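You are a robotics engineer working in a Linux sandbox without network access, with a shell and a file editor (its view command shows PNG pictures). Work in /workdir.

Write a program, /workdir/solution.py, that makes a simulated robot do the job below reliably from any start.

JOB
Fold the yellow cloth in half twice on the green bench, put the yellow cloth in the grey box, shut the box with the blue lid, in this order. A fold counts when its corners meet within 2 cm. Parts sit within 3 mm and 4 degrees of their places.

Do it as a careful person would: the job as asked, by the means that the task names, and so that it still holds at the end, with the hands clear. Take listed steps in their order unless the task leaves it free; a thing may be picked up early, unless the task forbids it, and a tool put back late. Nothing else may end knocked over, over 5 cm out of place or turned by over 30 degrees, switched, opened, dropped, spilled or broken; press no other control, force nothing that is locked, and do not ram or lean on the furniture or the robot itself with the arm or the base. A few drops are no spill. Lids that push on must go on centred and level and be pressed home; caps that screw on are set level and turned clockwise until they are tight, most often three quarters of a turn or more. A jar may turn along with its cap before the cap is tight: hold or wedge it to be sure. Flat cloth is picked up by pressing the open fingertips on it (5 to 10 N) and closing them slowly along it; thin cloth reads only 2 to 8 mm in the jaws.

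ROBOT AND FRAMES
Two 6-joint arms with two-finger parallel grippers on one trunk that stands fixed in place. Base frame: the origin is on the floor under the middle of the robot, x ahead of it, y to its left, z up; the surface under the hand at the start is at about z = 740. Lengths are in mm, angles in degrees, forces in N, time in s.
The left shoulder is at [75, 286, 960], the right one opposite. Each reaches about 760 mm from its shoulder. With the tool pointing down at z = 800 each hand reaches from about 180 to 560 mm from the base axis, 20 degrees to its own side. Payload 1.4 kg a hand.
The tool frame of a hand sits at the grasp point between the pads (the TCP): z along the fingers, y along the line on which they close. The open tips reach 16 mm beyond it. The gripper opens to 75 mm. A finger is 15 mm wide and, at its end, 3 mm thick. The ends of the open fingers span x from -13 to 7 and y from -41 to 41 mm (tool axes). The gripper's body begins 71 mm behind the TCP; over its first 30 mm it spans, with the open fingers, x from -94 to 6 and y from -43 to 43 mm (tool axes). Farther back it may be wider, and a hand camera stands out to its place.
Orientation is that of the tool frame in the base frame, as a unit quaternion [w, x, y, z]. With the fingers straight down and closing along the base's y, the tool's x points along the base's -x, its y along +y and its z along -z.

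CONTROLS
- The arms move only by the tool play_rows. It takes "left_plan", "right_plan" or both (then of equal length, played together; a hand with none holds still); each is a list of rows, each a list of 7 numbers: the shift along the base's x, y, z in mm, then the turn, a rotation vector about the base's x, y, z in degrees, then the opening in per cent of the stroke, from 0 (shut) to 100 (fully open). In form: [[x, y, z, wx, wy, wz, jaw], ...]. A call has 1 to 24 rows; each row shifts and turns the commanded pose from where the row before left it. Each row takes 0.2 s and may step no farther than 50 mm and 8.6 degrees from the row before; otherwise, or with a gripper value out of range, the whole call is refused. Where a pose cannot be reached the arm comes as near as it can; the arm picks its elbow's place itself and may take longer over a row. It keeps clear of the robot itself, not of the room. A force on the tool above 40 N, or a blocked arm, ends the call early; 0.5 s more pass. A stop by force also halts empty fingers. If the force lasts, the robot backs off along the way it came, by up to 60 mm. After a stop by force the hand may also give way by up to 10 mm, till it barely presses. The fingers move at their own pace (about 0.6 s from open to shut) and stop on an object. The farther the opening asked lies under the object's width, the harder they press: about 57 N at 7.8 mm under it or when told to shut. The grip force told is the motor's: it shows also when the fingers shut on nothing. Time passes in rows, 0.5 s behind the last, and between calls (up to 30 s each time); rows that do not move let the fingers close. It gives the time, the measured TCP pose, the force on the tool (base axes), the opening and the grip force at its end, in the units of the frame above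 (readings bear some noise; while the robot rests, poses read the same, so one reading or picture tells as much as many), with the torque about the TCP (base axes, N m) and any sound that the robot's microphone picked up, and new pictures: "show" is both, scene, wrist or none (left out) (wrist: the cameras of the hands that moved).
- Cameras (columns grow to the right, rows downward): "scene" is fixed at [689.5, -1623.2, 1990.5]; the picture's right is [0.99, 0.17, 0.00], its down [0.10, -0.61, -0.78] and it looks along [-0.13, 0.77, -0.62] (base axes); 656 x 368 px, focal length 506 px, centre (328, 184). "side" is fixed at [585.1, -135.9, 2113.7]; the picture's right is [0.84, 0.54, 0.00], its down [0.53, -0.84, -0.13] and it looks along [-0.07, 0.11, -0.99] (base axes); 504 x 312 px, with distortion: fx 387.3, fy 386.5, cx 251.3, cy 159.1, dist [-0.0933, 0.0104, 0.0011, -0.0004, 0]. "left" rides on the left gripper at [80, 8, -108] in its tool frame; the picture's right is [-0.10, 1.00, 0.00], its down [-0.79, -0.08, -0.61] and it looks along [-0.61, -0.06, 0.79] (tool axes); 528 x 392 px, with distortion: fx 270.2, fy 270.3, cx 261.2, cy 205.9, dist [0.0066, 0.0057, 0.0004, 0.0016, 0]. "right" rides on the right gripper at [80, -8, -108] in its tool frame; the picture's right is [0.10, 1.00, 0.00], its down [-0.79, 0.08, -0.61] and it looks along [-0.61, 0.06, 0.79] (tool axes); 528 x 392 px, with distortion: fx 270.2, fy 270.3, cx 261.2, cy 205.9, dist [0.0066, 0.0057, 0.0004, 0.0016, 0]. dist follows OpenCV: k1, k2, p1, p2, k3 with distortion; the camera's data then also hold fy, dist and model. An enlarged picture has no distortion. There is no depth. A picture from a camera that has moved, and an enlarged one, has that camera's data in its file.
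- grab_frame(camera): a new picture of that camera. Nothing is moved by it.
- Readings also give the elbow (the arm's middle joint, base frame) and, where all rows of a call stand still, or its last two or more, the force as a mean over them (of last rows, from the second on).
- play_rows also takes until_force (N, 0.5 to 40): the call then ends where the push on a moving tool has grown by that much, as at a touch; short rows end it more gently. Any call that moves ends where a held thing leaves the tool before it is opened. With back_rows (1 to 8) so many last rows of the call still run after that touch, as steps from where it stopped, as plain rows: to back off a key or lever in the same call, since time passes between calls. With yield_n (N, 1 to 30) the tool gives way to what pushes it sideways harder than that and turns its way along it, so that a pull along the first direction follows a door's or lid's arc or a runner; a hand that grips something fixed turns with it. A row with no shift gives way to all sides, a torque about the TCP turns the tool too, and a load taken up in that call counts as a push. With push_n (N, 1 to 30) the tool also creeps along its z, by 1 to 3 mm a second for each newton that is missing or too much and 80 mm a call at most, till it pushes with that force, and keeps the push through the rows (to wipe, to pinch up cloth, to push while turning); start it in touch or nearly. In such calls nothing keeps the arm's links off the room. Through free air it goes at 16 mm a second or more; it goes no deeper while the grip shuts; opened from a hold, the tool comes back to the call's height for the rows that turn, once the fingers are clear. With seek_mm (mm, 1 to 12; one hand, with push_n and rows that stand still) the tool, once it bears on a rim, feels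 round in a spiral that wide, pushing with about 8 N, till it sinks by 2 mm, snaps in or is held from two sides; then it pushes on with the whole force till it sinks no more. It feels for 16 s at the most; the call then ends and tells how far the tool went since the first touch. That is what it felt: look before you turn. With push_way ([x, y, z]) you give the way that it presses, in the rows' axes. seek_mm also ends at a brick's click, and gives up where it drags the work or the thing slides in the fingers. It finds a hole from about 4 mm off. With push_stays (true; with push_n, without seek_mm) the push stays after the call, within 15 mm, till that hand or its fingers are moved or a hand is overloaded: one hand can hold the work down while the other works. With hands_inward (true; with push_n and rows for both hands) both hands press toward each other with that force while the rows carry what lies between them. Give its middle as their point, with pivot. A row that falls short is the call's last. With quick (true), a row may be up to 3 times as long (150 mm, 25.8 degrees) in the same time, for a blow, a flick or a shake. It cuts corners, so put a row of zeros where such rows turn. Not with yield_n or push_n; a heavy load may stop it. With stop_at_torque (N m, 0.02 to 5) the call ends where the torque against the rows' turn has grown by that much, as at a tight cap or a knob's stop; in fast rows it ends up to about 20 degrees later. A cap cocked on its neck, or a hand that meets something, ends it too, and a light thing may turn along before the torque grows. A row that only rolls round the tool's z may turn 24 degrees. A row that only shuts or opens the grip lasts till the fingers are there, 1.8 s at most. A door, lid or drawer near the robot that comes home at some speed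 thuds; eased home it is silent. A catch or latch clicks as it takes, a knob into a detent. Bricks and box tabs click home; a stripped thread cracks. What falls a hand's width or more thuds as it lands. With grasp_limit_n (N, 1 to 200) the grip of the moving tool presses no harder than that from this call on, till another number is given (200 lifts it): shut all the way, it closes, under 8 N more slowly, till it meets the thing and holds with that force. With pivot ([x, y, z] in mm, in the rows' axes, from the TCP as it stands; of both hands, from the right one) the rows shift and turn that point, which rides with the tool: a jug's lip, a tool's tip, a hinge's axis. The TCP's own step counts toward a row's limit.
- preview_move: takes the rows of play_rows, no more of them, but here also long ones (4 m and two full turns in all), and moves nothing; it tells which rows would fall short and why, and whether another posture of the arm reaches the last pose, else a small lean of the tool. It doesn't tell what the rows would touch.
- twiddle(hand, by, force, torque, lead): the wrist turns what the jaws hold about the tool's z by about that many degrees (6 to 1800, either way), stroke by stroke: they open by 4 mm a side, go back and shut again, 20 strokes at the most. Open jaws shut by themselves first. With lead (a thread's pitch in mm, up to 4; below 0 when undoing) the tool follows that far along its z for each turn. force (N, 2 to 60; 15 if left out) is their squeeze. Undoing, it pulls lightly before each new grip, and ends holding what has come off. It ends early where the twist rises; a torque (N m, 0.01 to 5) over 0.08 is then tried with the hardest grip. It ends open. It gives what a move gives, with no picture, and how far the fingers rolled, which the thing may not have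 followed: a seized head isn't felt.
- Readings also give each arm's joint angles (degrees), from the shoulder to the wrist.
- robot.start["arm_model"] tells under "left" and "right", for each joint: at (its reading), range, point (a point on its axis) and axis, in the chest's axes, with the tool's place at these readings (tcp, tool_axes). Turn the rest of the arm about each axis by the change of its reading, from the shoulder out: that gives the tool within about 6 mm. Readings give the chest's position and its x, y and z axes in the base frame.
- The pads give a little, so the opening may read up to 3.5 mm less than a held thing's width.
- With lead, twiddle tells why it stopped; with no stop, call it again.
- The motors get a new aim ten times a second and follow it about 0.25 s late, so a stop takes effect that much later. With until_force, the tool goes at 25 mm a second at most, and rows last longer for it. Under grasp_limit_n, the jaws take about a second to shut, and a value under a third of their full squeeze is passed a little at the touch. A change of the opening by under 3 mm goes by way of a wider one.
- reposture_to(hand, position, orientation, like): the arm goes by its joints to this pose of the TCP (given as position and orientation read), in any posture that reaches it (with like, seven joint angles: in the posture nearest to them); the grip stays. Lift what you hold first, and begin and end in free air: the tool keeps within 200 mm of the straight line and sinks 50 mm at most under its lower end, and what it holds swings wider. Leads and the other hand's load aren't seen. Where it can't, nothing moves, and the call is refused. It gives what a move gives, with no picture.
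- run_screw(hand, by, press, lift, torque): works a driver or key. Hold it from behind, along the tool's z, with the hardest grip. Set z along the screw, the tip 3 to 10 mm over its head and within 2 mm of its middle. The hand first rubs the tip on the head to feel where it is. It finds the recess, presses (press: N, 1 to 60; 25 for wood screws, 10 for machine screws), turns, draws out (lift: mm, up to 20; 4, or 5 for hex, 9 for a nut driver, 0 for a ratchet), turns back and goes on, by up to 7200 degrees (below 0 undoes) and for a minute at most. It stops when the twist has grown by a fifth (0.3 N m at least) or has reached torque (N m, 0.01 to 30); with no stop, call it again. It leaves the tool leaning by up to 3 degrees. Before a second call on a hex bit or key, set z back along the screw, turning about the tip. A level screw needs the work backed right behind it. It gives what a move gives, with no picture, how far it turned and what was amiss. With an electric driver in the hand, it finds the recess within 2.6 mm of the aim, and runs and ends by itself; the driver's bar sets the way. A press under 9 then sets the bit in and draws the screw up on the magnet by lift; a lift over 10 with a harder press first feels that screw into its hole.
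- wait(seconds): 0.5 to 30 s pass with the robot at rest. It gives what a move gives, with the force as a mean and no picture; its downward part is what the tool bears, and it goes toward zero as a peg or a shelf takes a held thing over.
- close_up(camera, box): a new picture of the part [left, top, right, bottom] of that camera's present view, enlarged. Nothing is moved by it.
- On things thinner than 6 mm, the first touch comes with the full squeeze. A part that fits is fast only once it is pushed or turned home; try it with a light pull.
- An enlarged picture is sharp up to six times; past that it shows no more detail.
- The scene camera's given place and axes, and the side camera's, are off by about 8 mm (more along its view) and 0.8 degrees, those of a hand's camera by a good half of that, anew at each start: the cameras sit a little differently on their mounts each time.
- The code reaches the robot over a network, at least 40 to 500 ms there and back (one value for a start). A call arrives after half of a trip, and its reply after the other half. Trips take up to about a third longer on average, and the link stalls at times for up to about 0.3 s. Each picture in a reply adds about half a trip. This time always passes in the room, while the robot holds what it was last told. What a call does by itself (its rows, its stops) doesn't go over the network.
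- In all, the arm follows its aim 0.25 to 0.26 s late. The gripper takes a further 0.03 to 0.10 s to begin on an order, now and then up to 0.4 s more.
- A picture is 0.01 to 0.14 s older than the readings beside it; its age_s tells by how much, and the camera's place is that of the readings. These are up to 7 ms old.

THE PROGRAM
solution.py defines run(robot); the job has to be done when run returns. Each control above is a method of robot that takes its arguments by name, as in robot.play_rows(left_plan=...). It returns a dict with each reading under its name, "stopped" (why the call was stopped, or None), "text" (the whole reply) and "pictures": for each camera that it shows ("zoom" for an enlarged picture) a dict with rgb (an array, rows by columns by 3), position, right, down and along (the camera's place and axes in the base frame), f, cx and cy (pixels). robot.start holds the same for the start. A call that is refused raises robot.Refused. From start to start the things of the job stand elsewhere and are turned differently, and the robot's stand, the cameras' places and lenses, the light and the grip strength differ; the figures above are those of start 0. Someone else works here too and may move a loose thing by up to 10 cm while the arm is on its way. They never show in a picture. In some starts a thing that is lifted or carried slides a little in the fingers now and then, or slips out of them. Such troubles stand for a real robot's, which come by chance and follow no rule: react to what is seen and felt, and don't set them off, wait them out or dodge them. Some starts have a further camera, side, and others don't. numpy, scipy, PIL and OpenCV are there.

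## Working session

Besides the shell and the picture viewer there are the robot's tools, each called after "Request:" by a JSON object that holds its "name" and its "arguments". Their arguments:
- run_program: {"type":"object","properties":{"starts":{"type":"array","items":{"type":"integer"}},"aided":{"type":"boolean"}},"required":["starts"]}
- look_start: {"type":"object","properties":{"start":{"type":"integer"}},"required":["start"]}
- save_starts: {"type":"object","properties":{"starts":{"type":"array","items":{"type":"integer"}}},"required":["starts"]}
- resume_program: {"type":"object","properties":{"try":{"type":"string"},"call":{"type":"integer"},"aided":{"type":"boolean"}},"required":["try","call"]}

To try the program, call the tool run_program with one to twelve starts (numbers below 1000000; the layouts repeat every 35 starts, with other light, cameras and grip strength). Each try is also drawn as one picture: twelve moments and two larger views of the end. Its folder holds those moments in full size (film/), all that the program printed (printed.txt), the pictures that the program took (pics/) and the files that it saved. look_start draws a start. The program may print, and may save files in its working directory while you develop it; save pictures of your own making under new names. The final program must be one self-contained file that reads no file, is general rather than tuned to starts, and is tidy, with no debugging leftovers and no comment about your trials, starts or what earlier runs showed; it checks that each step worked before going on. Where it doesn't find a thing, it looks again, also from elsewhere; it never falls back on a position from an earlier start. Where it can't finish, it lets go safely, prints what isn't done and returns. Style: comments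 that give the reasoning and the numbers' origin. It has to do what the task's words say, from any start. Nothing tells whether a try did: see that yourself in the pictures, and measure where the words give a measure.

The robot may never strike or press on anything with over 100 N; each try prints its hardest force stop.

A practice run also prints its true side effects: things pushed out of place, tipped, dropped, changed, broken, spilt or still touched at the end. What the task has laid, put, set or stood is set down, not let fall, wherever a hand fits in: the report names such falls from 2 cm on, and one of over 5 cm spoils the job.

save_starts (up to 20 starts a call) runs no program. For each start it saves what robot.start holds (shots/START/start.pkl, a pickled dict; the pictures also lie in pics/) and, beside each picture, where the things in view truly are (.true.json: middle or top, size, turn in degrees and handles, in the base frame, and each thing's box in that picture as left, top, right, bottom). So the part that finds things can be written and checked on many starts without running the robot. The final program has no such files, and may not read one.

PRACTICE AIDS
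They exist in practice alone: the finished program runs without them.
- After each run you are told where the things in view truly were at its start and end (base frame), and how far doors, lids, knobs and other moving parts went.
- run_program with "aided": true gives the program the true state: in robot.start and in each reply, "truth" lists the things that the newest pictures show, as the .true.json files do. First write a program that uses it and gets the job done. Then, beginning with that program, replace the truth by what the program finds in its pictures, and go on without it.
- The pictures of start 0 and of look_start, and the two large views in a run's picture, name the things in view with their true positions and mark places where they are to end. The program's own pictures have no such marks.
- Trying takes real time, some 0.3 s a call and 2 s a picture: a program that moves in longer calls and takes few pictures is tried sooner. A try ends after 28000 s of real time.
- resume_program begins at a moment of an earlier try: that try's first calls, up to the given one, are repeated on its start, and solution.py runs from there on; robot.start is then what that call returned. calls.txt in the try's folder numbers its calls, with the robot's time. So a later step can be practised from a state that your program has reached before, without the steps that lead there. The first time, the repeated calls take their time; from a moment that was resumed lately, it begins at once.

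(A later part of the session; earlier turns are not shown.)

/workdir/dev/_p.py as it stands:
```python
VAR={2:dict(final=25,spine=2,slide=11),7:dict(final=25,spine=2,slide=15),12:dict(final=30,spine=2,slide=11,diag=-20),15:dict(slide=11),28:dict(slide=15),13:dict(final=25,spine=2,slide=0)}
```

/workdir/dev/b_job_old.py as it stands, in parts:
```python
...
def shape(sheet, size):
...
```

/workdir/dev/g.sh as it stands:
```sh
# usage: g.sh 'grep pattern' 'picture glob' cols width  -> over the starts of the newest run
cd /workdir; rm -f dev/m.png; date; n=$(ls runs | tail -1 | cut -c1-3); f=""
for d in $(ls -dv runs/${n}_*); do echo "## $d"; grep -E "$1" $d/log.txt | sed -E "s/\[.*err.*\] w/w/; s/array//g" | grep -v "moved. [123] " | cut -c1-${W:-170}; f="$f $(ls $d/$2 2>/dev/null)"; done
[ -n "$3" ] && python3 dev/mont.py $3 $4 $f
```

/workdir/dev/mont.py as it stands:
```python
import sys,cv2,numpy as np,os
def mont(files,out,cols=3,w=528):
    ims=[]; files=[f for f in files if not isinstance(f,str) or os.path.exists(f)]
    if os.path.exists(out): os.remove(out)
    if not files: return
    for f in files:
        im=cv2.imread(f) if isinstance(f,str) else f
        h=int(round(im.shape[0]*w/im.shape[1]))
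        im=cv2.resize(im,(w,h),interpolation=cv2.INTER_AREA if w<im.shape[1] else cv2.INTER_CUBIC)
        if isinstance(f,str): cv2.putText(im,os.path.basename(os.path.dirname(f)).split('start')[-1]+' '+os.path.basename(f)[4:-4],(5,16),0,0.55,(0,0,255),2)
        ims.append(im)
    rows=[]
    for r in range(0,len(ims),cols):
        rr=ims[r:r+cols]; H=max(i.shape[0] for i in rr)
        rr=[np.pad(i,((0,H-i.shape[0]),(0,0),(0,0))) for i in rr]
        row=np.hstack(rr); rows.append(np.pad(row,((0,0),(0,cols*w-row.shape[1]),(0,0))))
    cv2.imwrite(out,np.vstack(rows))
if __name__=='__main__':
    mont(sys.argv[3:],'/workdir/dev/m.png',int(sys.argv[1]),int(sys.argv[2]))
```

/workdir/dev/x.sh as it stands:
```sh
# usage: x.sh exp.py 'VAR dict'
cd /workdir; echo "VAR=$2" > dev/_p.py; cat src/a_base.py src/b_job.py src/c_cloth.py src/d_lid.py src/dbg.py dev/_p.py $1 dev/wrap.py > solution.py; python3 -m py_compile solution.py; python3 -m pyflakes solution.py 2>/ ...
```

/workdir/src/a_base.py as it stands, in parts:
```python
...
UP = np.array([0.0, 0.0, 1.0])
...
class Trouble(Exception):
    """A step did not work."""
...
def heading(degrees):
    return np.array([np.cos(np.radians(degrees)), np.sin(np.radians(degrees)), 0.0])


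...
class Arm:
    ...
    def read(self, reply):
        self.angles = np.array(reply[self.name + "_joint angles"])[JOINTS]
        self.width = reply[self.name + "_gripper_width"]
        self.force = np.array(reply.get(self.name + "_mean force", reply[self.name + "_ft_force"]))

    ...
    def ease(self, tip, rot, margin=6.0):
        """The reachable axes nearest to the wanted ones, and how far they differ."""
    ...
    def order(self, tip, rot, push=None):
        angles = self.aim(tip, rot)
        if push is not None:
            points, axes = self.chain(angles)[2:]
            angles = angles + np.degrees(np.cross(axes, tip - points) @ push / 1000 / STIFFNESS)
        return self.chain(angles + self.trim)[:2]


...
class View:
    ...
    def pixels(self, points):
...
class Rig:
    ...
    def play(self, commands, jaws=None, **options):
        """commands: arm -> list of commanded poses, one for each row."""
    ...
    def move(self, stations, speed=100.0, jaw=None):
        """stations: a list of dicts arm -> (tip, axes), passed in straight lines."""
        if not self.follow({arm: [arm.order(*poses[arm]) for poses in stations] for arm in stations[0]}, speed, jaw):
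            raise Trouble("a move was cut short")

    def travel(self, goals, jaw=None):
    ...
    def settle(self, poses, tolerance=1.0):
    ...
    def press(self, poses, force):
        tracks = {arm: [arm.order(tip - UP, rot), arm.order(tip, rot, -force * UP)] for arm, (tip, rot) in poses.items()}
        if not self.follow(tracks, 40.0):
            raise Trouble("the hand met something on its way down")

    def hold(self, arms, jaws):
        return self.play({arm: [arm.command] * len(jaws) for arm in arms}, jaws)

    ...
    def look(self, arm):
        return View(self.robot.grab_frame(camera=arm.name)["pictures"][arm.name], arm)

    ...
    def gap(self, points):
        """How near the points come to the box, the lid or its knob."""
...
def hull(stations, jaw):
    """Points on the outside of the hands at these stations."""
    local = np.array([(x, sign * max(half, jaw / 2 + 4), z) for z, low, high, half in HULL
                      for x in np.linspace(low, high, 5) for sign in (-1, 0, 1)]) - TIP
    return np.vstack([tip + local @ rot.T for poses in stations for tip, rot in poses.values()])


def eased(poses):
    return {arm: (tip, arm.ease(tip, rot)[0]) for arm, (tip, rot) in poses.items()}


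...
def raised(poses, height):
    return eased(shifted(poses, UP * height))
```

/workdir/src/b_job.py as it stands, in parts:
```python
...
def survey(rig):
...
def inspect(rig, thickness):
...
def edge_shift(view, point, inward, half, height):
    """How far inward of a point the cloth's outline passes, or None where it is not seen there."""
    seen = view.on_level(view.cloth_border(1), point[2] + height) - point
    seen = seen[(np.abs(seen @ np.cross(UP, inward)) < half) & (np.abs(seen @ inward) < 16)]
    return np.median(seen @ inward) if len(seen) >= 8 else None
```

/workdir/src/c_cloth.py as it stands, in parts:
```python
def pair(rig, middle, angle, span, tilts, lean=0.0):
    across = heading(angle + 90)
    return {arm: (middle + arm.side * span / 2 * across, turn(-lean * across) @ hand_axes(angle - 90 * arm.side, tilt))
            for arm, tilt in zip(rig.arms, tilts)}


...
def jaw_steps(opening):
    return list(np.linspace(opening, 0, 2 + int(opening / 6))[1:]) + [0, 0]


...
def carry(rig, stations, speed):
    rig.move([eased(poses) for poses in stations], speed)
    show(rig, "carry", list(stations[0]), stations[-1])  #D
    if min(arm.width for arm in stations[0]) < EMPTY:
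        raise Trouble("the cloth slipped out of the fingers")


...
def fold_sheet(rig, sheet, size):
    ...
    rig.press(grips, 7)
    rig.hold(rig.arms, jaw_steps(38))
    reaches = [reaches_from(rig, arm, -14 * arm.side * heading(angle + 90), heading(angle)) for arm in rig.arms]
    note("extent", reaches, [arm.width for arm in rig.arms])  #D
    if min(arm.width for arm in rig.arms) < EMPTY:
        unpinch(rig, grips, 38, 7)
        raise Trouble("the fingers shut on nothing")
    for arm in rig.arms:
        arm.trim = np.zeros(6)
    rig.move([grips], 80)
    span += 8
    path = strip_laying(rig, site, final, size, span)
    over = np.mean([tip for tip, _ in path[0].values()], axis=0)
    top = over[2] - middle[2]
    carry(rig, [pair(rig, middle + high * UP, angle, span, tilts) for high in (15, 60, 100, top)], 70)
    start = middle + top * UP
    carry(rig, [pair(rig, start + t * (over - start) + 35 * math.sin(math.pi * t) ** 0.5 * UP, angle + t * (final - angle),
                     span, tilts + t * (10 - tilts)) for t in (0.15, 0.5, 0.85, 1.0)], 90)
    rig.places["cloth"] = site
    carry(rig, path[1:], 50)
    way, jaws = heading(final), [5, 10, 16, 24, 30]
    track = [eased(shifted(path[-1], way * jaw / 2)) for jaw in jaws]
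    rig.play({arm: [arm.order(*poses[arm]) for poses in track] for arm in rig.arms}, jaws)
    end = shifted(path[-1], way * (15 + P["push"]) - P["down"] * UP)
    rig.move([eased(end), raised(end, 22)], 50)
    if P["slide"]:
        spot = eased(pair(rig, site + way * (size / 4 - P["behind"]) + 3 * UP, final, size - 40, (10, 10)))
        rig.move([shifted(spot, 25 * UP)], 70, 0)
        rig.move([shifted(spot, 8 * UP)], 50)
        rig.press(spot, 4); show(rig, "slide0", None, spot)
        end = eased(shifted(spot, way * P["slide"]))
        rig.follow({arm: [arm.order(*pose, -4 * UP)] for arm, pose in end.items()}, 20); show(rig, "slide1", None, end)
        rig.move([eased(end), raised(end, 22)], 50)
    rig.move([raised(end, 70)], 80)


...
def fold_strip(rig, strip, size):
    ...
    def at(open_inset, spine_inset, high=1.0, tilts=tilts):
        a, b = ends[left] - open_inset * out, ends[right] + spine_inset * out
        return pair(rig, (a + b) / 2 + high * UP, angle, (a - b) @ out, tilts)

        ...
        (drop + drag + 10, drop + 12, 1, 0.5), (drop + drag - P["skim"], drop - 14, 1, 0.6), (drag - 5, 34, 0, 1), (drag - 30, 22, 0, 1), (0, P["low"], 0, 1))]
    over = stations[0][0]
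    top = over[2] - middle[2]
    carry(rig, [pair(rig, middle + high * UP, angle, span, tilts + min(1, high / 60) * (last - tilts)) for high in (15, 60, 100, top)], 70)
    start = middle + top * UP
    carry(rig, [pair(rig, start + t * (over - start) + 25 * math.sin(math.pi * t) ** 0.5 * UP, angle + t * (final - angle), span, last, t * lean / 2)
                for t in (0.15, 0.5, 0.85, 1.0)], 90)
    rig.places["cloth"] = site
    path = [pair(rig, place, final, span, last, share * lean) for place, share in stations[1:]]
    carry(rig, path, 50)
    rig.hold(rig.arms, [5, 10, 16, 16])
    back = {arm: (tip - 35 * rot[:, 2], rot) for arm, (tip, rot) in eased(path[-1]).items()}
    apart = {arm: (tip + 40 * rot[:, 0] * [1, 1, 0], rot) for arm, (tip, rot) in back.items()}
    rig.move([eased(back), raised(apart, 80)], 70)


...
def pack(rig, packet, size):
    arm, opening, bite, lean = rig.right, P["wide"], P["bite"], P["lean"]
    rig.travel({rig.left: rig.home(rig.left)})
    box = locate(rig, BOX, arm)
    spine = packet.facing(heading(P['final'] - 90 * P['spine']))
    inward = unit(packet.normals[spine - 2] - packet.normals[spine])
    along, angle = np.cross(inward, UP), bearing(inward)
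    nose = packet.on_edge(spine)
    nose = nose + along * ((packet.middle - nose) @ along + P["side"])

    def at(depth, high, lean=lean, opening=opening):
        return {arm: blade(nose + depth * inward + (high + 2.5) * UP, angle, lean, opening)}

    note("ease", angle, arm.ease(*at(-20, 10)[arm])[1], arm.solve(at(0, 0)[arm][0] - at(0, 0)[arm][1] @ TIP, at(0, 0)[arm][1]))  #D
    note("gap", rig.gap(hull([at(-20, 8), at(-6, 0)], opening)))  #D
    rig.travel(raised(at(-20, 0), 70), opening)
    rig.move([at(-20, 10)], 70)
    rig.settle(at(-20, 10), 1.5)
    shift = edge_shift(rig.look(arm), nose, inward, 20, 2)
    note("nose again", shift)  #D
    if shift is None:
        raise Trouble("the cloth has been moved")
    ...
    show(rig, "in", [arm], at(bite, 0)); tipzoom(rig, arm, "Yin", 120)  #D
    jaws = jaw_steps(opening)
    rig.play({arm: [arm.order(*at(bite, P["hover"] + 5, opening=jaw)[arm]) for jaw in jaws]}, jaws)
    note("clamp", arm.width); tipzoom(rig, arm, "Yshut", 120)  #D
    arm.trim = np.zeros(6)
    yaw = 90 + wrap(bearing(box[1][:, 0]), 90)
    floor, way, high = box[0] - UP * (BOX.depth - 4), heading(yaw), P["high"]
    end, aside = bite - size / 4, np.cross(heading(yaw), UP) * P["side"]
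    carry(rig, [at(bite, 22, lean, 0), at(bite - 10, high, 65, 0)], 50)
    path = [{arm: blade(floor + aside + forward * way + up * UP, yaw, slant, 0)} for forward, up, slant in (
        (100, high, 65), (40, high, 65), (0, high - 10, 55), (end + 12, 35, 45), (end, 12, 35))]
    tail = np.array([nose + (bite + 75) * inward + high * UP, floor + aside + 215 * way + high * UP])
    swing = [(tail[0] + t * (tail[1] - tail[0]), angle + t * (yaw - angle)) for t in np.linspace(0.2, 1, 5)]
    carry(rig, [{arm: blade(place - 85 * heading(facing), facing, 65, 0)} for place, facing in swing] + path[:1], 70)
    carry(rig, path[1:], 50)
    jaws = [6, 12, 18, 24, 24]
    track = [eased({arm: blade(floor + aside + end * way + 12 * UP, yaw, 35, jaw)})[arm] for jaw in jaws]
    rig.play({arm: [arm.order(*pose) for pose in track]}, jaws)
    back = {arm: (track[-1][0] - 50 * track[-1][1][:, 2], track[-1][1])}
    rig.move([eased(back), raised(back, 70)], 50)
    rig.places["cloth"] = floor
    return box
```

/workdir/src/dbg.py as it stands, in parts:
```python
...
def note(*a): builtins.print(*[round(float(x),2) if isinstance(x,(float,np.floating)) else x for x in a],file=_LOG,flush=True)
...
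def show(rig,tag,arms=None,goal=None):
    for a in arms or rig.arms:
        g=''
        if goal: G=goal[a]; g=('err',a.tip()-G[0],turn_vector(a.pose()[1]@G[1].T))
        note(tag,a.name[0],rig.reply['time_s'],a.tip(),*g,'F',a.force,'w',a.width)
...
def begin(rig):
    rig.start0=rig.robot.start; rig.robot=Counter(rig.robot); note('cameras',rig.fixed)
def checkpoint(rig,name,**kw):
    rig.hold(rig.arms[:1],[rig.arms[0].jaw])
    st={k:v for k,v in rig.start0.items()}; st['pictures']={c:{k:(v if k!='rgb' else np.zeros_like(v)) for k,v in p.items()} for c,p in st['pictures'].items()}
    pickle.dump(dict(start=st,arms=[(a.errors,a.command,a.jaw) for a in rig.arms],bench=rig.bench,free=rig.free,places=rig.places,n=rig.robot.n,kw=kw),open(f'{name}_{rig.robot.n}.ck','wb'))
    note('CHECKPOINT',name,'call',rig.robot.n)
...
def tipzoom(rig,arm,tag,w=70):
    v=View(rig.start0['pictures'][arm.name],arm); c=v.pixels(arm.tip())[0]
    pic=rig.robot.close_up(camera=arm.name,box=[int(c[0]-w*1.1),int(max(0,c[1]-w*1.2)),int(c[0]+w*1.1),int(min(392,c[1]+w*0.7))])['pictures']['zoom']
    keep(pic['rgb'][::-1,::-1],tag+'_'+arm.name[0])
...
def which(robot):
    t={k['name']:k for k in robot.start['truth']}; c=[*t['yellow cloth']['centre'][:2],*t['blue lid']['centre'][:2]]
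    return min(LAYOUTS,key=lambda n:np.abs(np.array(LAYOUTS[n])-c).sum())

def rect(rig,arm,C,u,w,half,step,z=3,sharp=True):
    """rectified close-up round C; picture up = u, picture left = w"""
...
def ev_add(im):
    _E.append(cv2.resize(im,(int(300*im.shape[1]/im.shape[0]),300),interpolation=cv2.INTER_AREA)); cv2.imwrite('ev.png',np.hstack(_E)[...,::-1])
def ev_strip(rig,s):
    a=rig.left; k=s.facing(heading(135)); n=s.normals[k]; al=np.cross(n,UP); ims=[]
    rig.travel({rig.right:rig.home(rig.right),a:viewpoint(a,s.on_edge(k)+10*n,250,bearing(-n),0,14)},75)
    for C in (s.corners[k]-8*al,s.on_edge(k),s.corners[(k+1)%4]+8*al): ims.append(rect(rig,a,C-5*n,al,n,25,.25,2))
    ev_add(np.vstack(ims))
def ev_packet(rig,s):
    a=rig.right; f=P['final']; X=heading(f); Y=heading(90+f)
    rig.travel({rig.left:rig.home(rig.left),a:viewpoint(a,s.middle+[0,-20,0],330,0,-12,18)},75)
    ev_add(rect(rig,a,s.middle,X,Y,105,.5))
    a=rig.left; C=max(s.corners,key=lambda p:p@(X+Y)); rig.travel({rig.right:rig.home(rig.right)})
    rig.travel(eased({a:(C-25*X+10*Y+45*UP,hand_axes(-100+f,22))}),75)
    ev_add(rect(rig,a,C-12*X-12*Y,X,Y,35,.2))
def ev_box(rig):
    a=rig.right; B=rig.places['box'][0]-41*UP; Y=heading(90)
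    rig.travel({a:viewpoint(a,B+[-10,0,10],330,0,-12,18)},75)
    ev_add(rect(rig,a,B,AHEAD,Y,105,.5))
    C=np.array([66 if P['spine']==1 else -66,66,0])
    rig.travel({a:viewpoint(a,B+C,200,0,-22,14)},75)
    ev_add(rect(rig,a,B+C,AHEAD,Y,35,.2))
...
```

View /workdir/dev/m.png

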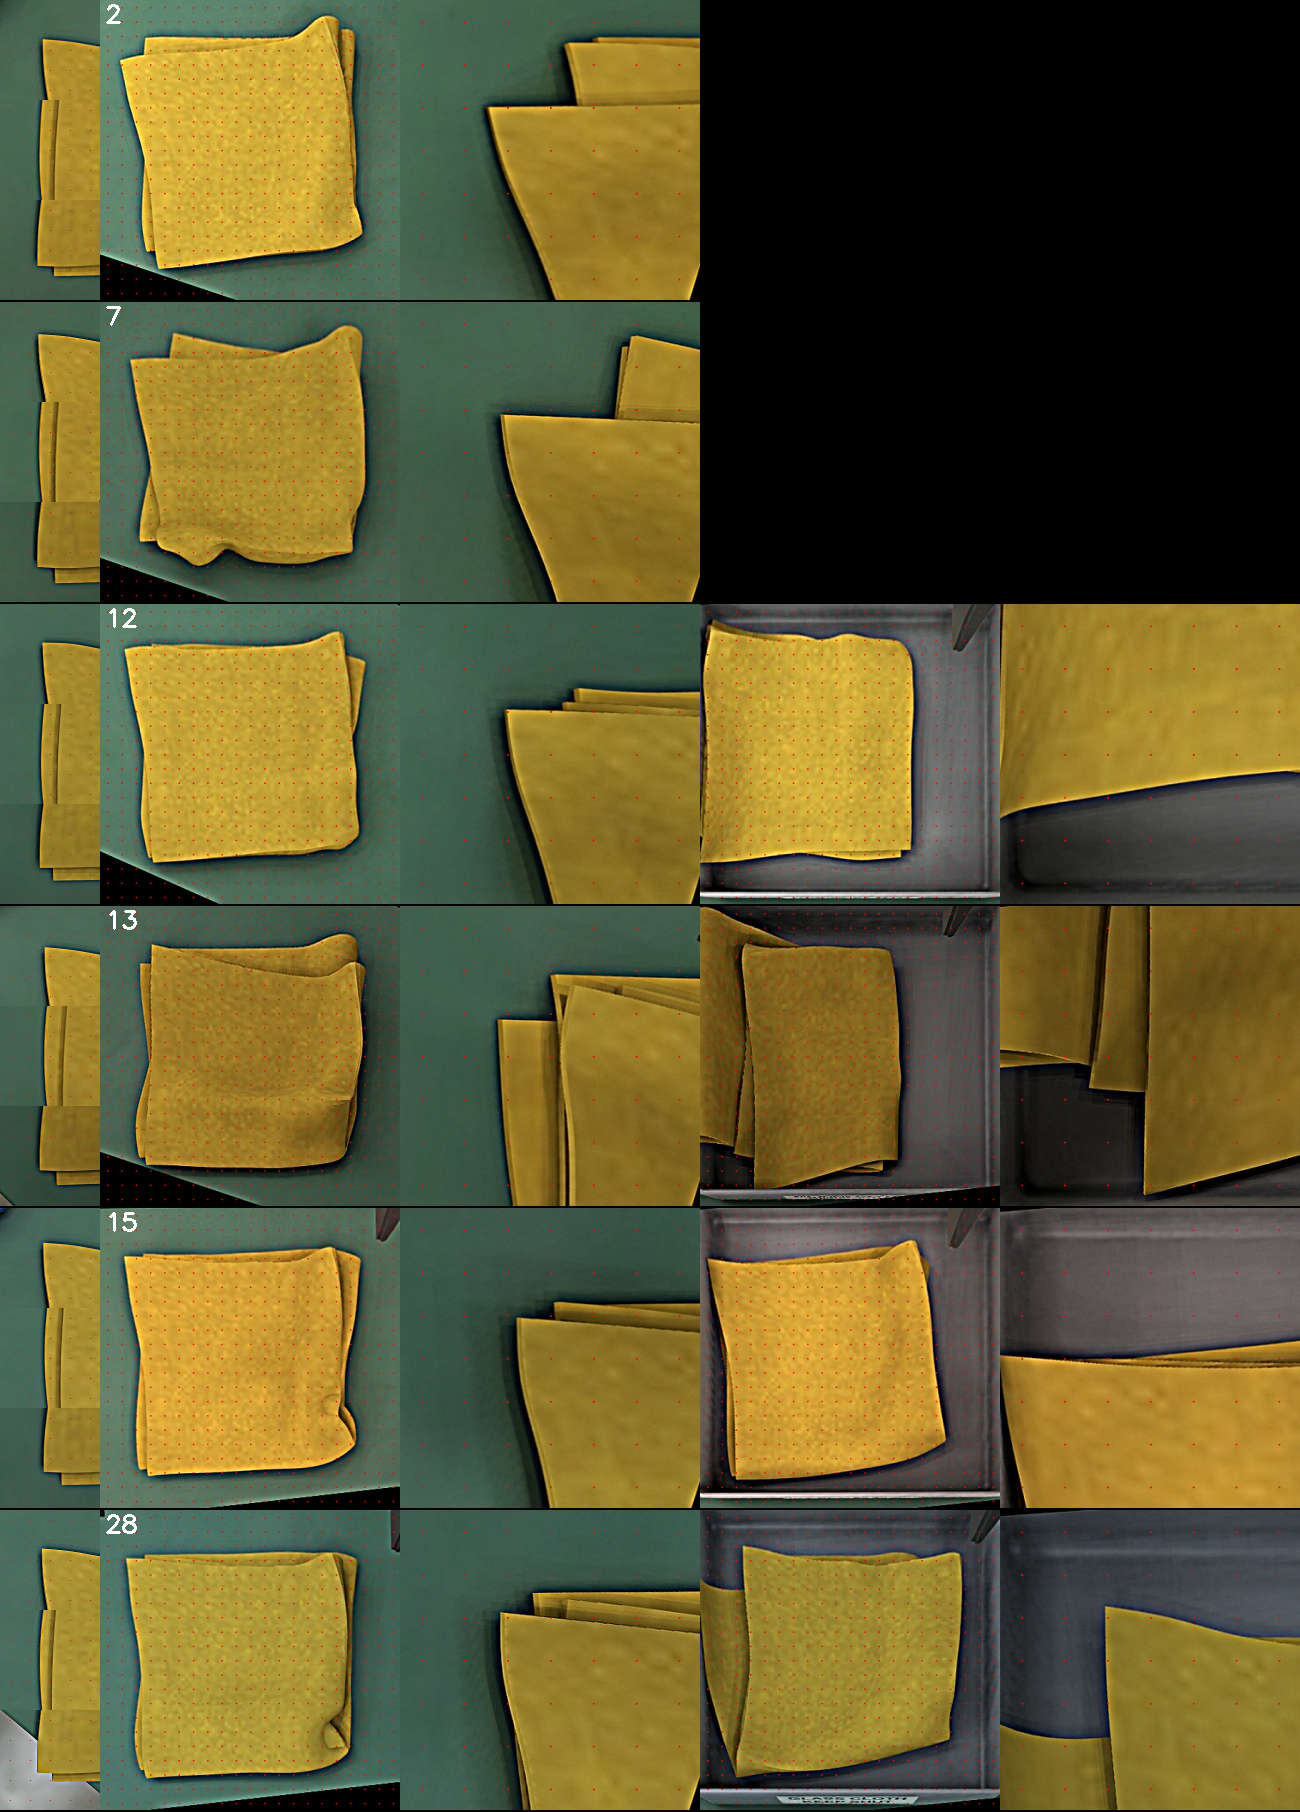

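```bash
cd /workdir; python3 dev/mont.py 6 260 $(for s in 7 12 13 15 28; do ls runs/051_start$s/z*_Y*; done); grep -E "ease|hover|^in |settled|carry" runs/051_start12/log.txt | tail -24 | cut -c1-200
```

```text
carry l 48.7 [472.4 121.8 882.6] err [ 0.2 -2.2 -5.7] [-0.1  0.4 -0. ] F [-1.8 -0.2 -1.7] w 2.2
carry r 48.7 [ 428.7 -163.3  884.7] err [ 0.6  0.5 -3.6] [0.  0.2 0.1] F [ 0.2  0.1 -0.1] w 2.6
carry l 52.7 [428.8 191.4 886.6] err [-2.2 -3.5 -1.7] [-0.3  0.8  6.1] F [ 2.5 -1.1  0.5] w 2.2
carry r 52.7 [226.  -11.3 887. ] err [ 0.9 -0.3 -1.3] [-11.5   8.2  11.9] F [0.4 0.4 0.8] w 2.6
carry l 59.1 [550.7  72.2 756.8] err [-2.5 -0.5  0.3] [ -6.5 -13.    0.3] F [-2.6  1.   0.8] w 2.2
carry r 59.1 [ 351.5 -130.2  756.4] err [ 4.2  2.9 -0.1] [ 0.6 -0.9  0.2] F [-1.5  0.4  0.6] w 2.6
settled l 88.7 [359.5  67.9 766. ] err [ 0.1 -1.  -0.5] [-0.1 -0.1  0.1] F [0.2 0.1 0.1] w 38.0
settled r 88.7 [470.7 -47.  764.5] err [-0.9 -1.2 -2. ] [-0.1  0.2 -0.3] F [-0.6 -1.4  0.1] w 37.9
settled l 92.2 [367.6  60.4 750.1] err [-0.1  0.1 -0.4] [ 0.1  0.  -0. ] F [-1.4  0.6  0.6] w 38.0
settled l 107.9 [381.2  46.5 750.6] err [ 0.8 -1.   0.2] [-0.1 -0.1 -0.3] F [-1.6  1.1  0.6] w 44.2
carry l 115.1 [379.2  43.4 883.7] err [-0.1 -5.1 -1.6] [-0.7 -0.  -0.5] F [-4.9  3.6  0.7] w 4.3
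carry r 115.1 [463.5 -40.3 876.5] err [ 1.8 -4.6 -8.8] [ 2.6 -3.5 -1.2] F [-2.9 -3.3 -4. ] w 2.1
carry l 118.1 [546.2  94.9 886. ] err [-4.6 -6.7  0.7] [-1.   1.  -0.6] F [-4.6  1.7 -1.6] w 4.3
carry r 118.1 [612.7  -4.7 884.1] err [ 3.  -4.2 -1.1] [ 2.5 -4.6 -1.1] F [7.5 4.2 0.3] w 2.1
carry l 125.4 [339.1  -3.5 760. ] err [-0.2 -6.   3.5] [-1.8  0.  -0.3] F [-0.6  3.6  3. ] w 4.2
carry r 125.4 [ 398.3 -105.3  749.4] err [ 0.1 -5.7 -7.1] [-1.3  0.5 -0.6] F [-0.5 -1.2  0. ] w 2.1
ease 32.6 5.0 [ 40.5  44.1 160.8 -81.8 106.7  94.4]
settled r 153.3 [341.4 -68.1 772. ] err [-0.3 -0.3 -0.1] [-0.2  0.1 -0.1] F [-0.1  0.2  1.7] w 44.9
settled r 155.8 [362.5 -53.6 768.6] err [-0.3  0.7  0.5] [ 0.2 -0.   0.1] F [-0.7  0.2  0.4] w 44.9
hover r 159.1 [362.8 -53.3 769.5] err [0.  1.  5.2] [ 0.3 -0.1  0.1] F [0.1 0.1 2.4] w 45.1
in r 161.3 [400.2 -28.5 771.3] err [-3.  -0.1  7. ] [0.2 0.4 0.1] F [-1.2 -0.1 -0.7] w 45.1
carry r 166.3 [384.  -38.9 806.6] err [-0.7  1.4  1.5] [-0.1  0.5  0.1] F [ 0.7 -0.1  2.2] w 2.5
carry r 170.3 [ 445.3 -220.1  804.3] err [-2.2  1.4  2.4] [-0.3  0.4  0.2] F [-1.1  1.9  0.5] w 2.5
carry r 174.1 [ 447.6 -352.9  757.2] err [-0.2  2.4  3.3] [ 0.9  0.3 -0.3] F [-0.2 -0.3 -0.3] w 2.4
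```

View /workdir/dev/m.png

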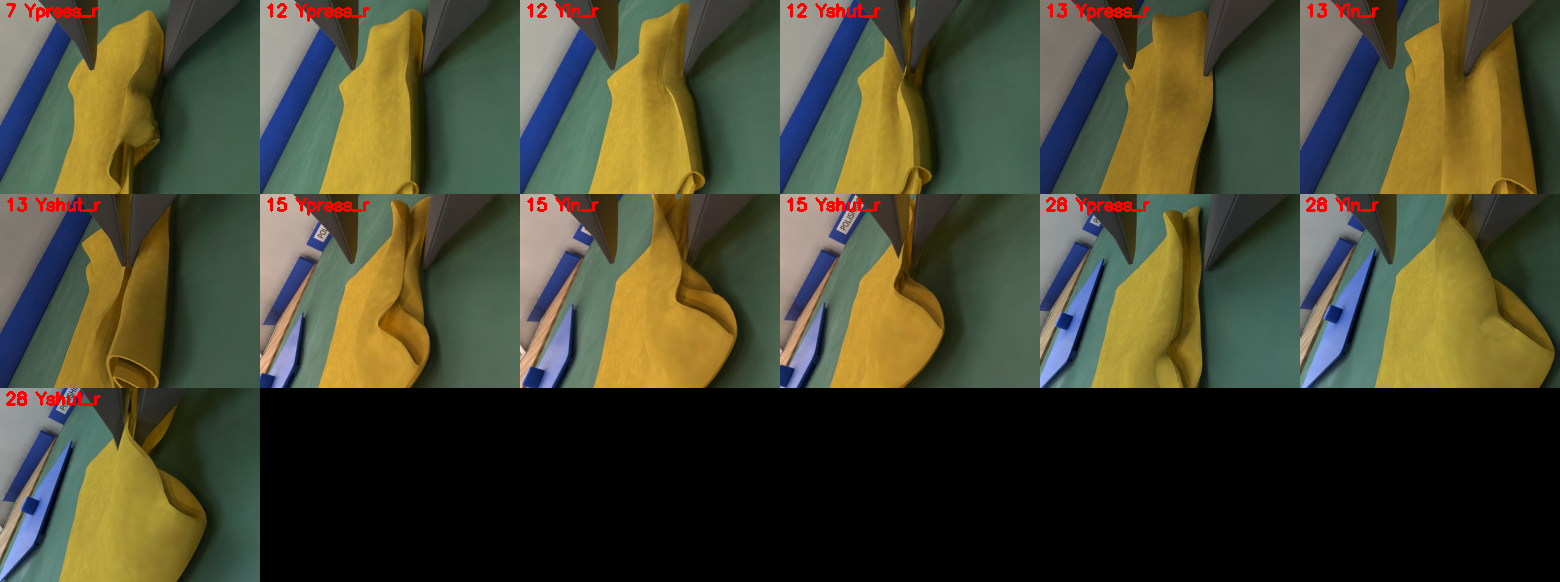

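```bash
cd /workdir; python3 - <<'E'
import re
s=open('src/c_cloth.py').read()
# drop the slide
a=s.index('    if P["slide"]:'); b=s.index('    rig.move([raised(end, 70)], 80)')
s=s[:a]+s[b:]
s=s.replace("rig.move([eased(end), raised(end, 22)], 50)\n    rig.move([raised(end, 70)], 80)","rig.move([eased(end), raised(end, 22), raised(end, 70)], 60)")
s=s.replace("""    path = [pair(rig, place, final, span, last, share * lean) for place, share in stations[1:]]
    carry(rig, path, 50)
""","""    path = [pair(rig, place, final, span, last, share * lean) for place, share in stations[1:]]
    path = [{arm: (tip - UP * arm.side * P["slope"] * share / 2, rot) for arm, (tip, rot) in poses.items()} for poses, share in zip(path, (1, 1, 0.5, 0))]
    note("lay gap", rig.gap(hull(path, 16)), [[round(arm.ease(*pose)[1]) for arm, pose in poses.items()] for poses in path])  #D
    carry(rig, path, 50)
""")
a=s.index('    note("ease", angle'); b=s.index('    arm.trim = np.zeros(6)\n    yaw = 90')
s=s[:a]+'''    note("ease", angle, arm.ease(*at(-20, 10)[arm])[1], rig.gap(hull([at(-20, 8), at(-6, 0)], opening)))  #D
    rig.travel(raised(at(-P["run"], 0), 80), opening)
    rig.move([at(-P["run"] - 5, 32)], 70)
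    rig.settle(at(-P["run"] - 5, 32), 1.5)
    shift = edge_shift(rig.look(arm), nose, inward, 25, 5)
    note("nose again", shift)  #D
    if shift is None:
        raise Trouble("the cloth has been moved")
    nose = nose + shift * inward
    rig.move([at(-P["run"], 12)], 50)
    rig.settle(at(-P["run"], 12), 1.5)
    rig.press(at(-P["run"], -1), P["nforce"])
    show(rig, "touch", [arm], at(-P["run"], 0)); tipzoom(rig, arm, "Ypress", 120)  #D
    jaws = jaw_steps(opening)
    half = len(jaws) // 2
    for part in (jaws[:half], jaws[half:]):
        rig.play({arm: [arm.order(*at(-P["run"] + P["sweep"] * (opening - jaw), -1, opening=jaw)[arm], -P["nforce"] * UP) for jaw in part]}, part)
        tipzoom(rig, arm, "Yshut", 120)  #D
    note("clamp", arm.width)  #D
    bite, tip = opening - P["run"] - P["lost"], P["sweep"] * opening
'''+s[b:]
s=s.replace("arm, opening, bite, lean = rig.right, P[\"wide\"], P[\"bite\"], P[\"lean\"]","arm, opening, lean = rig.right, P[\"wide\"], P[\"lean\"]")
s=s.replace("carry(rig, [at(bite, 22, lean, 0), at(bite - 10, high, 65, 0)], 50)","arm.trim = np.zeros(6)\n    carry(rig, [at(tip, 2, lean, 0), at(tip, 22, 25, 0), at(tip, high, 55, 0)], 50)")
s=s.replace("nose + (bite + 75) * inward","nose + (tip + 80) * inward")
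s=s.replace("facing, 65, 0)} for place","facing, 60, 0)} for place")
open('src/c_cloth.py','w').write(s)
s=open('src/dbg.py').read()
s=s[:s.index('D=dict(')]+'''D=dict(off=1.5,lean1=10,drag1=30,push=15,down=6,oi=4,si=7,far=12,near=28,opening=38,force=6,pull=0,lean2=45,rehigh=10,extra=4,reopen=44,deep=22,drag=90,skim=30,low=16,diag=-25,off2=0,final=40,spine=2,slope=0,
       wide=52,lean=8,side=0,run=5,high=60,nforce=5,sweep=0,lost=8)
'''
s=s.replace("_E.append(cv2.resize(im,(int(300*im.shape[1]/im.shape[0]),300),interpolation=cv2.INTER_AREA))","_E.append(cv2.resize(im,(int(300*im.shape[1]/im.shape[0]),300),interpolation=cv2.INTER_AREA))")
open('src/dbg.py','w').write(s)
E
cat > dev/f1.py <<'E'
def run(robot):
    global P
    rig=Rig(robot); begin(rig); V=VAR.get(which(robot),{}); P={**D,**V}; note('VAR',V)
    sheet=survey(rig); size=sheet.lengths.mean()
    fold_sheet(rig,sheet,size); sheet=inspect(rig,10.0)
    if sheet.lengths.min()>250: fold_sheet(rig,sheet,size); sheet=inspect(rig,10.0)
    if P.get('evs'): ev_strip(rig,sheet)
    checkpoint(rig,'s1',sheet=(sheet.corners,sheet.bows),size=size)
    fold_strip(rig,sheet,size); sheet=inspect(rig,10.0); ev_packet(rig,sheet)
    checkpoint(rig,'s2',sheet=(sheet.corners,sheet.bows),size=size)
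    pack(rig,sheet,size); ev_box(rig)
    checkpoint(rig,'s3',size=size)
E
cat > dev/ev.py <<'E'
import sys,glob,cv2,numpy as np,os
runs=sorted(os.listdir('/workdir/runs')); n=sys.argv[1] if len(sys.argv)>1 and sys.argv[1]!='-' else runs[-1][:3]
ds=sorted(glob.glob(f'/workdir/runs/{n}_*'),key=lambda d:int(d.split('start')[-1]))
if len(sys.argv)>2: ds=ds[int(sys.argv[2]):int(sys.argv[3])]
ims=[]
for d in ds:
    if os.path.exists(d+'/ev.png'):
        im=cv2.imread(d+'/ev.png'); im=cv2.resize(im,None,fx=.7,fy=.7,interpolation=cv2.INTER_AREA); cv2.putText(im,d.split('start')[-1],(3,20),0,0.7,(255,255,255),2); ims.append(im)
W=max(i.shape[1] for i in ims); ims=[np.pad(i,((0,3),(0,W+4-i.shape[1]),(0,0))) for i in ims]
c=max(1,1750//W)
while len(ims)%c: ims.append(ims[0]*0)
cv2.imwrite('/workdir/dev/m.png',np.vstack([np.hstack(ims[k:k+c]) for k in range(0,len(ims),c)]))
E
bash dev/x.sh dev/f1.py '{2:dict(),7:dict(slope=14,lean=3),12:dict(diag=0,slope=14,sweep=.5),13:dict(diag=-40,lean=14),15:dict(final=30,wide=62),19:dict(diag=0,sweep=.5,lean=3),20:dict(diag=-25,slope=20,wide=42),24:dict(final=30,diag=-40,wide=62,sweep=.5)}'
```

```text
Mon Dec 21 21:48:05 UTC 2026
```

Request:
{"name": "run_program", "arguments": {"starts": [2,7,12,13,15,19,20,24], "aided": true}}

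```text
start 2: the program ran to its end; ended at 163 s after 108 calls; force stops 0; side effects: none; picture: runs/052_start2/film.png
truly, at the start (base frame, mm): yellow cloth middle [447.0, -26.0, 741.0]; green bench top [549.0, -50.0, 740.0], turned -90.0 degrees; box top [400.0, -370.0, 744.0], turned -90.0 degrees; blue lid middle [412.0, 326.0, 758.0], turned -103.0 degrees; grey box middle [400.0, -370.0, 762.0], turned -90.0 degrees
truly, at the end (base frame, mm): yellow cloth middle [400.0, -351.0, 752.0]; green bench top [549.0, -50.0, 740.0], turned -90.0 degrees; box top [400.0, -370.0, 744.0], turned -90.0 degrees; blue lid middle [412.0, 326.0, 758.0], turned -103.0 degrees; grey box middle [400.0, -370.0, 762.0], turned -90.0 degrees

start 7: the program ran to its end; ended at 199 s after 104 calls; force stops 0; side effects: none; picture: runs/052_start7/film.png
truly, at the start (base frame, mm): yellow cloth middle [515.0, -38.0, 741.0]; green bench top [649.0, -50.0, 740.0], turned -90.0 degrees; box top [500.0, -370.0, 744.0], turned -90.0 degrees; blue lid middle [479.0, 251.0, 758.0], turned -159.0 degrees; grey box middle [500.0, -370.0, 762.0], turned -90.0 degrees
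truly, at the end (base frame, mm): yellow cloth middle [498.0, -359.0, 753.0]; green bench top [649.0, -50.0, 740.0], turned -90.0 degrees; box top [500.0, -370.0, 744.0], turned -90.0 degrees; blue lid middle [479.0, 251.0, 758.0], turned -159.0 degrees; grey box middle [500.0, -370.0, 762.0], turned -90.0 degrees

start 12: the program ran to its end; ended at 183 s after 104 calls; force stops 0; side effects: none; picture: runs/052_start12/film.png
truly, at the start (base frame, mm): yellow cloth middle [458.0, -19.0, 741.0]; green bench top [599.0, 0.0, 740.0], turned -90.0 degrees; box top [450.0, -320.0, 744.0], turned -90.0 degrees; blue lid middle [472.0, 371.0, 758.0], turned 111.0 degrees; grey box middle [450.0, -320.0, 762.0], turned -90.0 degrees
truly, at the end (base frame, mm): yellow cloth middle [451.0, -305.0, 750.0]; green bench top [599.0, 0.0, 740.0], turned -90.0 degrees; box top [450.0, -320.0, 744.0], turned -90.0 degrees; blue lid middle [472.0, 371.0, 758.0], turned 111.0 degrees; grey box middle [450.0, -320.0, 762.0], turned -90.0 degrees

start 13: the program ran to its end; ended at 178 s after 103 calls; force stops 0; side effects: none; picture: runs/052_start13/film.png
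truly, at the start (base frame, mm): yellow cloth middle [426.0, -17.0, 741.0]; green bench top [599.0, 0.0, 740.0], turned -90.0 degrees; box top [450.0, -320.0, 744.0], turned -90.0 degrees; blue lid middle [504.0, 355.0, 758.0], turned 124.0 degrees; grey box middle [450.0, -320.0, 762.0], turned -90.0 degrees
truly, at the end (base frame, mm): yellow cloth middle [458.0, -299.0, 750.0]; green bench top [599.0, 0.0, 740.0], turned -90.0 degrees; box top [450.0, -320.0, 744.0], turned -90.0 degrees; blue lid middle [504.0, 355.0, 758.0], turned 124.0 degrees; grey box middle [450.0, -320.0, 762.0], turned -90.0 degrees

start 15: the program ran to its end; ended at 182 s after 103 calls; force stops 0; side effects: none; picture: runs/052_start15/film.png
truly, at the start (base frame, mm): yellow cloth middle [434.0, -15.0, 741.0]; green bench top [599.0, 0.0, 740.0], turned -90.0 degrees; box top [450.0, -320.0, 744.0], turned -90.0 degrees; blue lid middle [448.0, 346.0, 758.0], turned -45.0 degrees; grey box middle [450.0, -320.0, 762.0], turned -90.0 degrees
truly, at the end (base frame, mm): yellow cloth middle [449.0, -281.0, 752.0]; green bench top [599.0, 0.0, 740.0], turned -90.0 degrees; box top [450.0, -320.0, 744.0], turned -90.0 degrees; blue lid middle [448.0, 346.0, 758.0], turned -45.0 degrees; grey box middle [450.0, -320.0, 762.0], turned -90.0 degrees

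start 19: the program ran to its end; ended at 172 s after 101 calls; force stops 0; side effects: none; picture: runs/052_start19/film.png
truly, at the start (base frame, mm): yellow cloth middle [464.0, -10.0, 741.0]; green bench top [649.0, -50.0, 740.0], turned -90.0 degrees; box top [500.0, -370.0, 744.0], turned -90.0 degrees; blue lid middle [498.0, 382.0, 758.0], turned -126.0 degrees; grey box middle [500.0, -370.0, 762.0], turned -90.0 degrees
truly, at the end (base frame, mm): yellow cloth middle [499.0, -365.0, 755.0]; green bench top [649.0, -50.0, 740.0], turned -90.0 degrees; box top [500.0, -370.0, 744.0], turned -90.0 degrees; blue lid middle [498.0, 382.0, 758.0], turned -126.0 degrees; grey box middle [500.0, -370.0, 762.0], turned -90.0 degrees

start 20: the program ran to its end; ended at 184 s after 102 calls; force stops 0; side effects: none; picture: runs/052_start20/film.png
truly, at the start (base frame, mm): yellow cloth middle [449.0, 33.0, 741.0]; green bench top [549.0, 0.0, 740.0], turned -90.0 degrees; box top [400.0, -320.0, 744.0], turned -90.0 degrees; blue lid middle [538.0, 372.0, 758.0], turned 163.0 degrees; grey box middle [400.0, -320.0, 762.0], turned -90.0 degrees
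truly, at the end (base frame, mm): yellow cloth middle [408.0, -305.0, 749.0]; green bench top [549.0, 0.0, 740.0], turned -90.0 degrees; box top [400.0, -320.0, 744.0], turned -90.0 degrees; blue lid middle [538.0, 372.0, 758.0], turned 163.0 degrees; grey box middle [400.0, -320.0, 762.0], turned -90.0 degrees

start 24: the program ran to its end; ended at 211 s after 104 calls; force stops 0; side effects: none; picture: runs/052_start24/film.png
truly, at the start (base frame, mm): yellow cloth middle [454.0, -19.0, 741.0]; green bench top [599.0, 0.0, 740.0], turned -90.0 degrees; box top [450.0, -320.0, 744.0], turned -90.0 degrees; blue lid middle [629.0, 313.0, 758.0], turned -155.0 degrees; grey box middle [450.0, -320.0, 762.0], turned -90.0 degrees
truly, at the end (base frame, mm): yellow cloth middle [440.0, -284.0, 756.0]; green bench top [599.0, 0.0, 740.0], turned -90.0 degrees; box top [450.0, -320.0, 744.0], turned -90.0 degrees; blue lid middle [629.0, 313.0, 758.0], turned -155.0 degrees; grey box middle [450.0, -320.0, 762.0], turned -90.0 degrees
```

```bash
cd /workdir; W=200 bash dev/g.sh 'VAR|TROUBLE|STOPPED|regrip|gap|touch|clamp|nose again|ease|moved.*(box|lid)'; python3 dev/ev.py
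```

```text
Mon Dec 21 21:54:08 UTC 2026
## runs/052_start2
VAR {}
STOPPED 74.8 ['stopped in row 5 (right hand): the held thing left the tool; the commanded pose is now the measured one'] [14.4, 13.8]
regrip [[134.0, 128.0], [136.0, None]] 3.3 2.0
lay gap 40.84 [[0, 5], [0, 0], [0, 0], [0, 0]]
ease 40.59 0.0 156.68
nose again -0.36
touch r 137.7 w 51.5
clamp 5.4
## runs/052_start7
VAR {'slope': 14, 'lean': 3}
regrip [[126.0, 124.0], [131.0, 158.0]] 3.7 1.9
lay gap -2.26 [[0, 10], [0, 0], [0, 0], [0, 6]]
ease 43.28 0.0 120.89
nose again -2.65
touch r 169.2 w 52.0
clamp 3.2
## runs/052_start12
VAR {'diag': 0, 'slope': 14, 'sweep': 0.5}
regrip [[136.0, 122.0], [133.0, 151.0]] 3.1 2.6
lay gap -12.04 [[0, 8], [0, 0], [0, 0], [0, 0]]
ease 43.8 0.0 110.28
nose again -1.53
touch r 156.5 w 52.0
clamp 3.4
## runs/052_start13
VAR {'diag': -40, 'lean': 14}
regrip [[125.0, 123.0], [132.0, 148.0]] 4.9 1.7
lay gap -12.25 [[0, 10], [0, 0], [0, 0], [0, 0]]
ease 40.8 0.0 100.95
nose again -3.6
touch r 152.7 w 52.1
clamp 3.3
## runs/052_start15
VAR {'final': 30, 'wide': 62}
regrip [[124.0, 123.0], [134.0, 140.0]] 3.7 1.5
lay gap -12.87 [[0, 0], [0, 0], [0, 0], [0, 0]]
ease 33.84 0.0 88.51
nose again -2.31
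touch r 153.9 w 61.6
clamp 3.7
## runs/052_start19
VAR {'diag': 0, 'sweep': 0.5, 'lean': 3}
regrip [[135.0, 144.0], [136.0, 150.0]] 5.6 1.9
lay gap -12.87 [[0, 5], [0, 0], [0, 0], [0, 6]]
ease 36.74 0.0 115.88
nose again 0.33
touch r 145.6 w 51.8
clamp 6.8
## runs/052_start20
VAR {'diag': -25, 'slope': 20, 'wide': 42}
regrip [[126.0, 121.0], [134.0, 131.0]] 3.6 2.1
lay gap -11.42 [[0, 5], [0, 0], [0, 0], [0, 0]]
ease 42.76 0.0 103.7
nose again -4.19
touch r 156.7 w 42.0
clamp 3.4
## runs/052_start24
VAR {'final': 30, 'diag': -40, 'wide': 62, 'sweep': 0.5}
regrip [[142.0, 136.0], [136.0, 136.0]] 2.2 1.9
lay gap -12.87 [[0, 0], [0, 0], [0, 0], [0, 0]]
ease 42.68 0.0 58.11
nose again -3.26
touch r 174.7 w 61.8
clamp 6.2
```

View /workdir/dev/m.png

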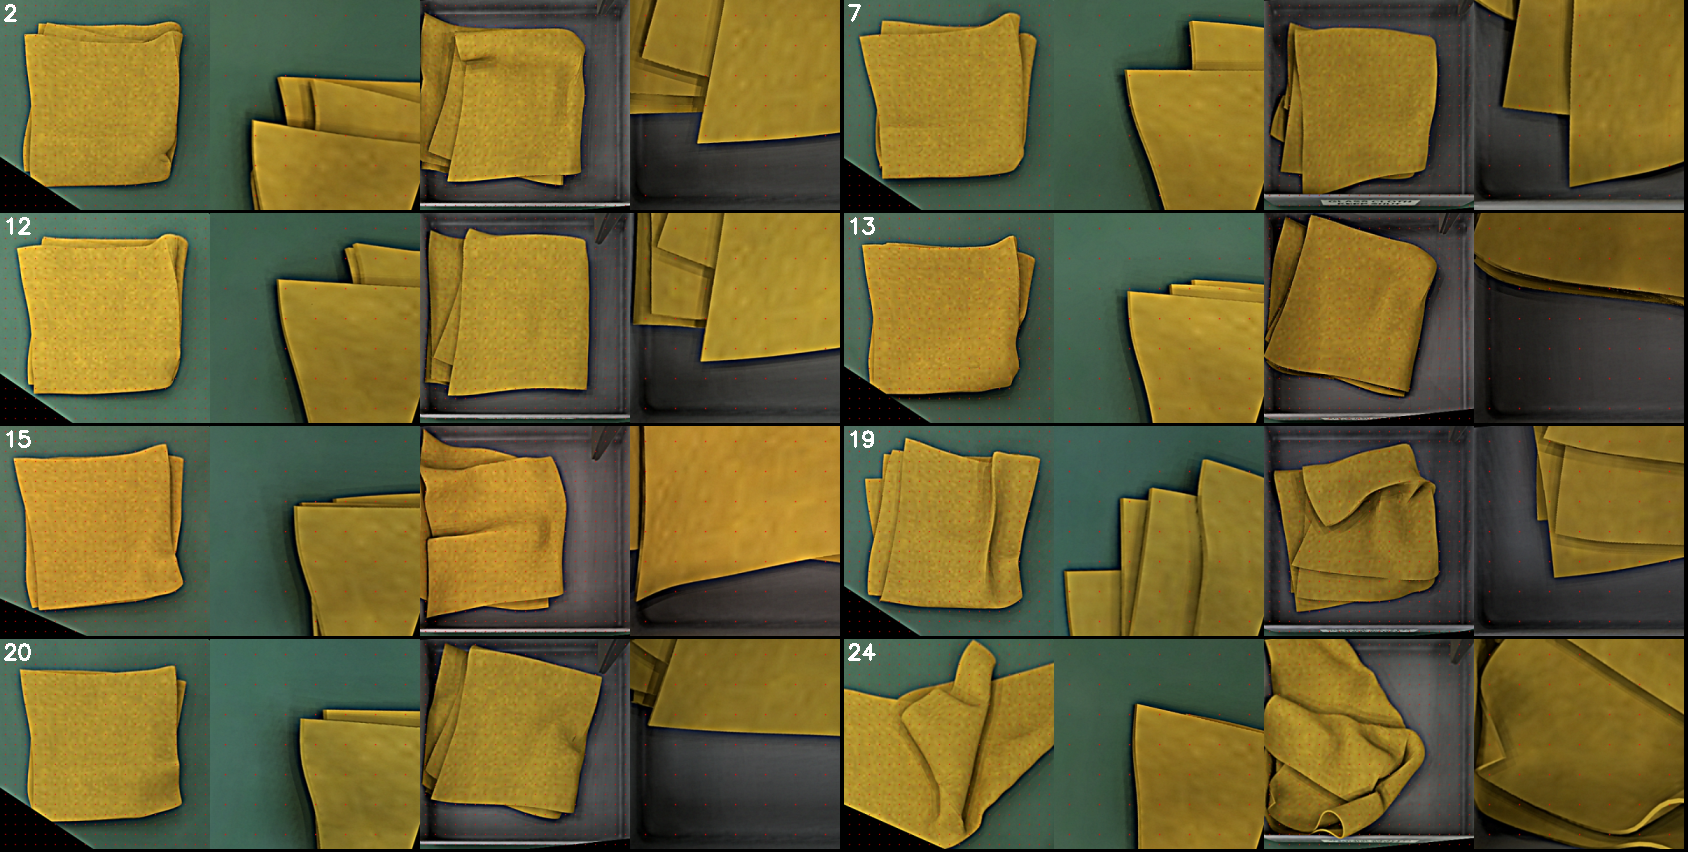

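```bash
cd /workdir; python3 - <<'E'
s=open('src/c_cloth.py').read()
s=s.replace("""    carry(rig, path, 50)
    rig.hold(rig.arms, [5, 10, 16, 16])
""","""    hang(rig, final, drop)  #D
    carry(rig, path[:2], 50); stage(rig, final, drop - 18)  #D
    carry(rig, path[2:], 50); stage(rig, final, drop - 5)
    rig.hold(rig.arms, [5, 10, 16, 16])
""")
open('src/c_cloth.py','w').write(s)
s=open('src/dbg.py').read()
s=s.replace("D=dict(","""def hang(rig,f,drop):
    if not P.get('stages'): return
    a=rig.left; X=heading(f); Y=heading(f+90); C=a.tip()+15*Y-drop*UP
    v=View(rig.start0['pictures'][a.name],a); c=v.pixels(C)[0]; r=45*v.focal/np.linalg.norm(C-v.place)
    pic=rig.robot.close_up(camera=a.name,box=[int(max(0,c[0]-r)),int(max(0,c[1]-r)),int(min(528,c[0]+r)),int(min(392,c[1]+r))])['pictures']['zoom']
    ev_add(pic['rgb'])
def stage(rig,f,d):
    if not P.get('stages'): return
    a=rig.left; X=heading(f); Y=heading(f+90); C=a.tip()*[1,1,0]+UP*rig.bench+d*X
    ev_add(rect(rig,a,C,X,Y,45,.25))
D=dict(""")
open('src/dbg.py','w').write(s)
E
cat > dev/f2.py <<'E'
def run(robot):
    global P
    rig=Rig(robot); begin(rig); V=VAR.get(which(robot),{}); P={**D,'stages':1,'diag':0,**V}; note('VAR',V)
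    sheet=survey(rig); size=sheet.lengths.mean()
    fold_sheet(rig,sheet,size); sheet=inspect(rig,10.0)
    if sheet.lengths.min()>250: fold_sheet(rig,sheet,size); sheet=inspect(rig,10.0)
    ev_strip(rig,sheet)
    checkpoint(rig,'s1',sheet=(sheet.corners,sheet.bows),size=size)
    fold_strip(rig,sheet,size); sheet=inspect(rig,10.0); ev_packet(rig,sheet)
    checkpoint(rig,'s2',sheet=(sheet.corners,sheet.bows),size=size)
E
sed -i 's/fx=.7,fy=.7/fx=float(os.environ.get("S",.7)),fy=float(os.environ.get("S",.7))/' dev/ev.py
bash dev/x.sh dev/f2.py '{2:dict(),7:dict(),12:dict(),19:dict(),13:dict(final=0,spine=1),15:dict(final=0,spine=1),20:dict(final=0,spine=1),24:dict(final=0,spine=1)}'
```

```text
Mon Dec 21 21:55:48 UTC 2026
```

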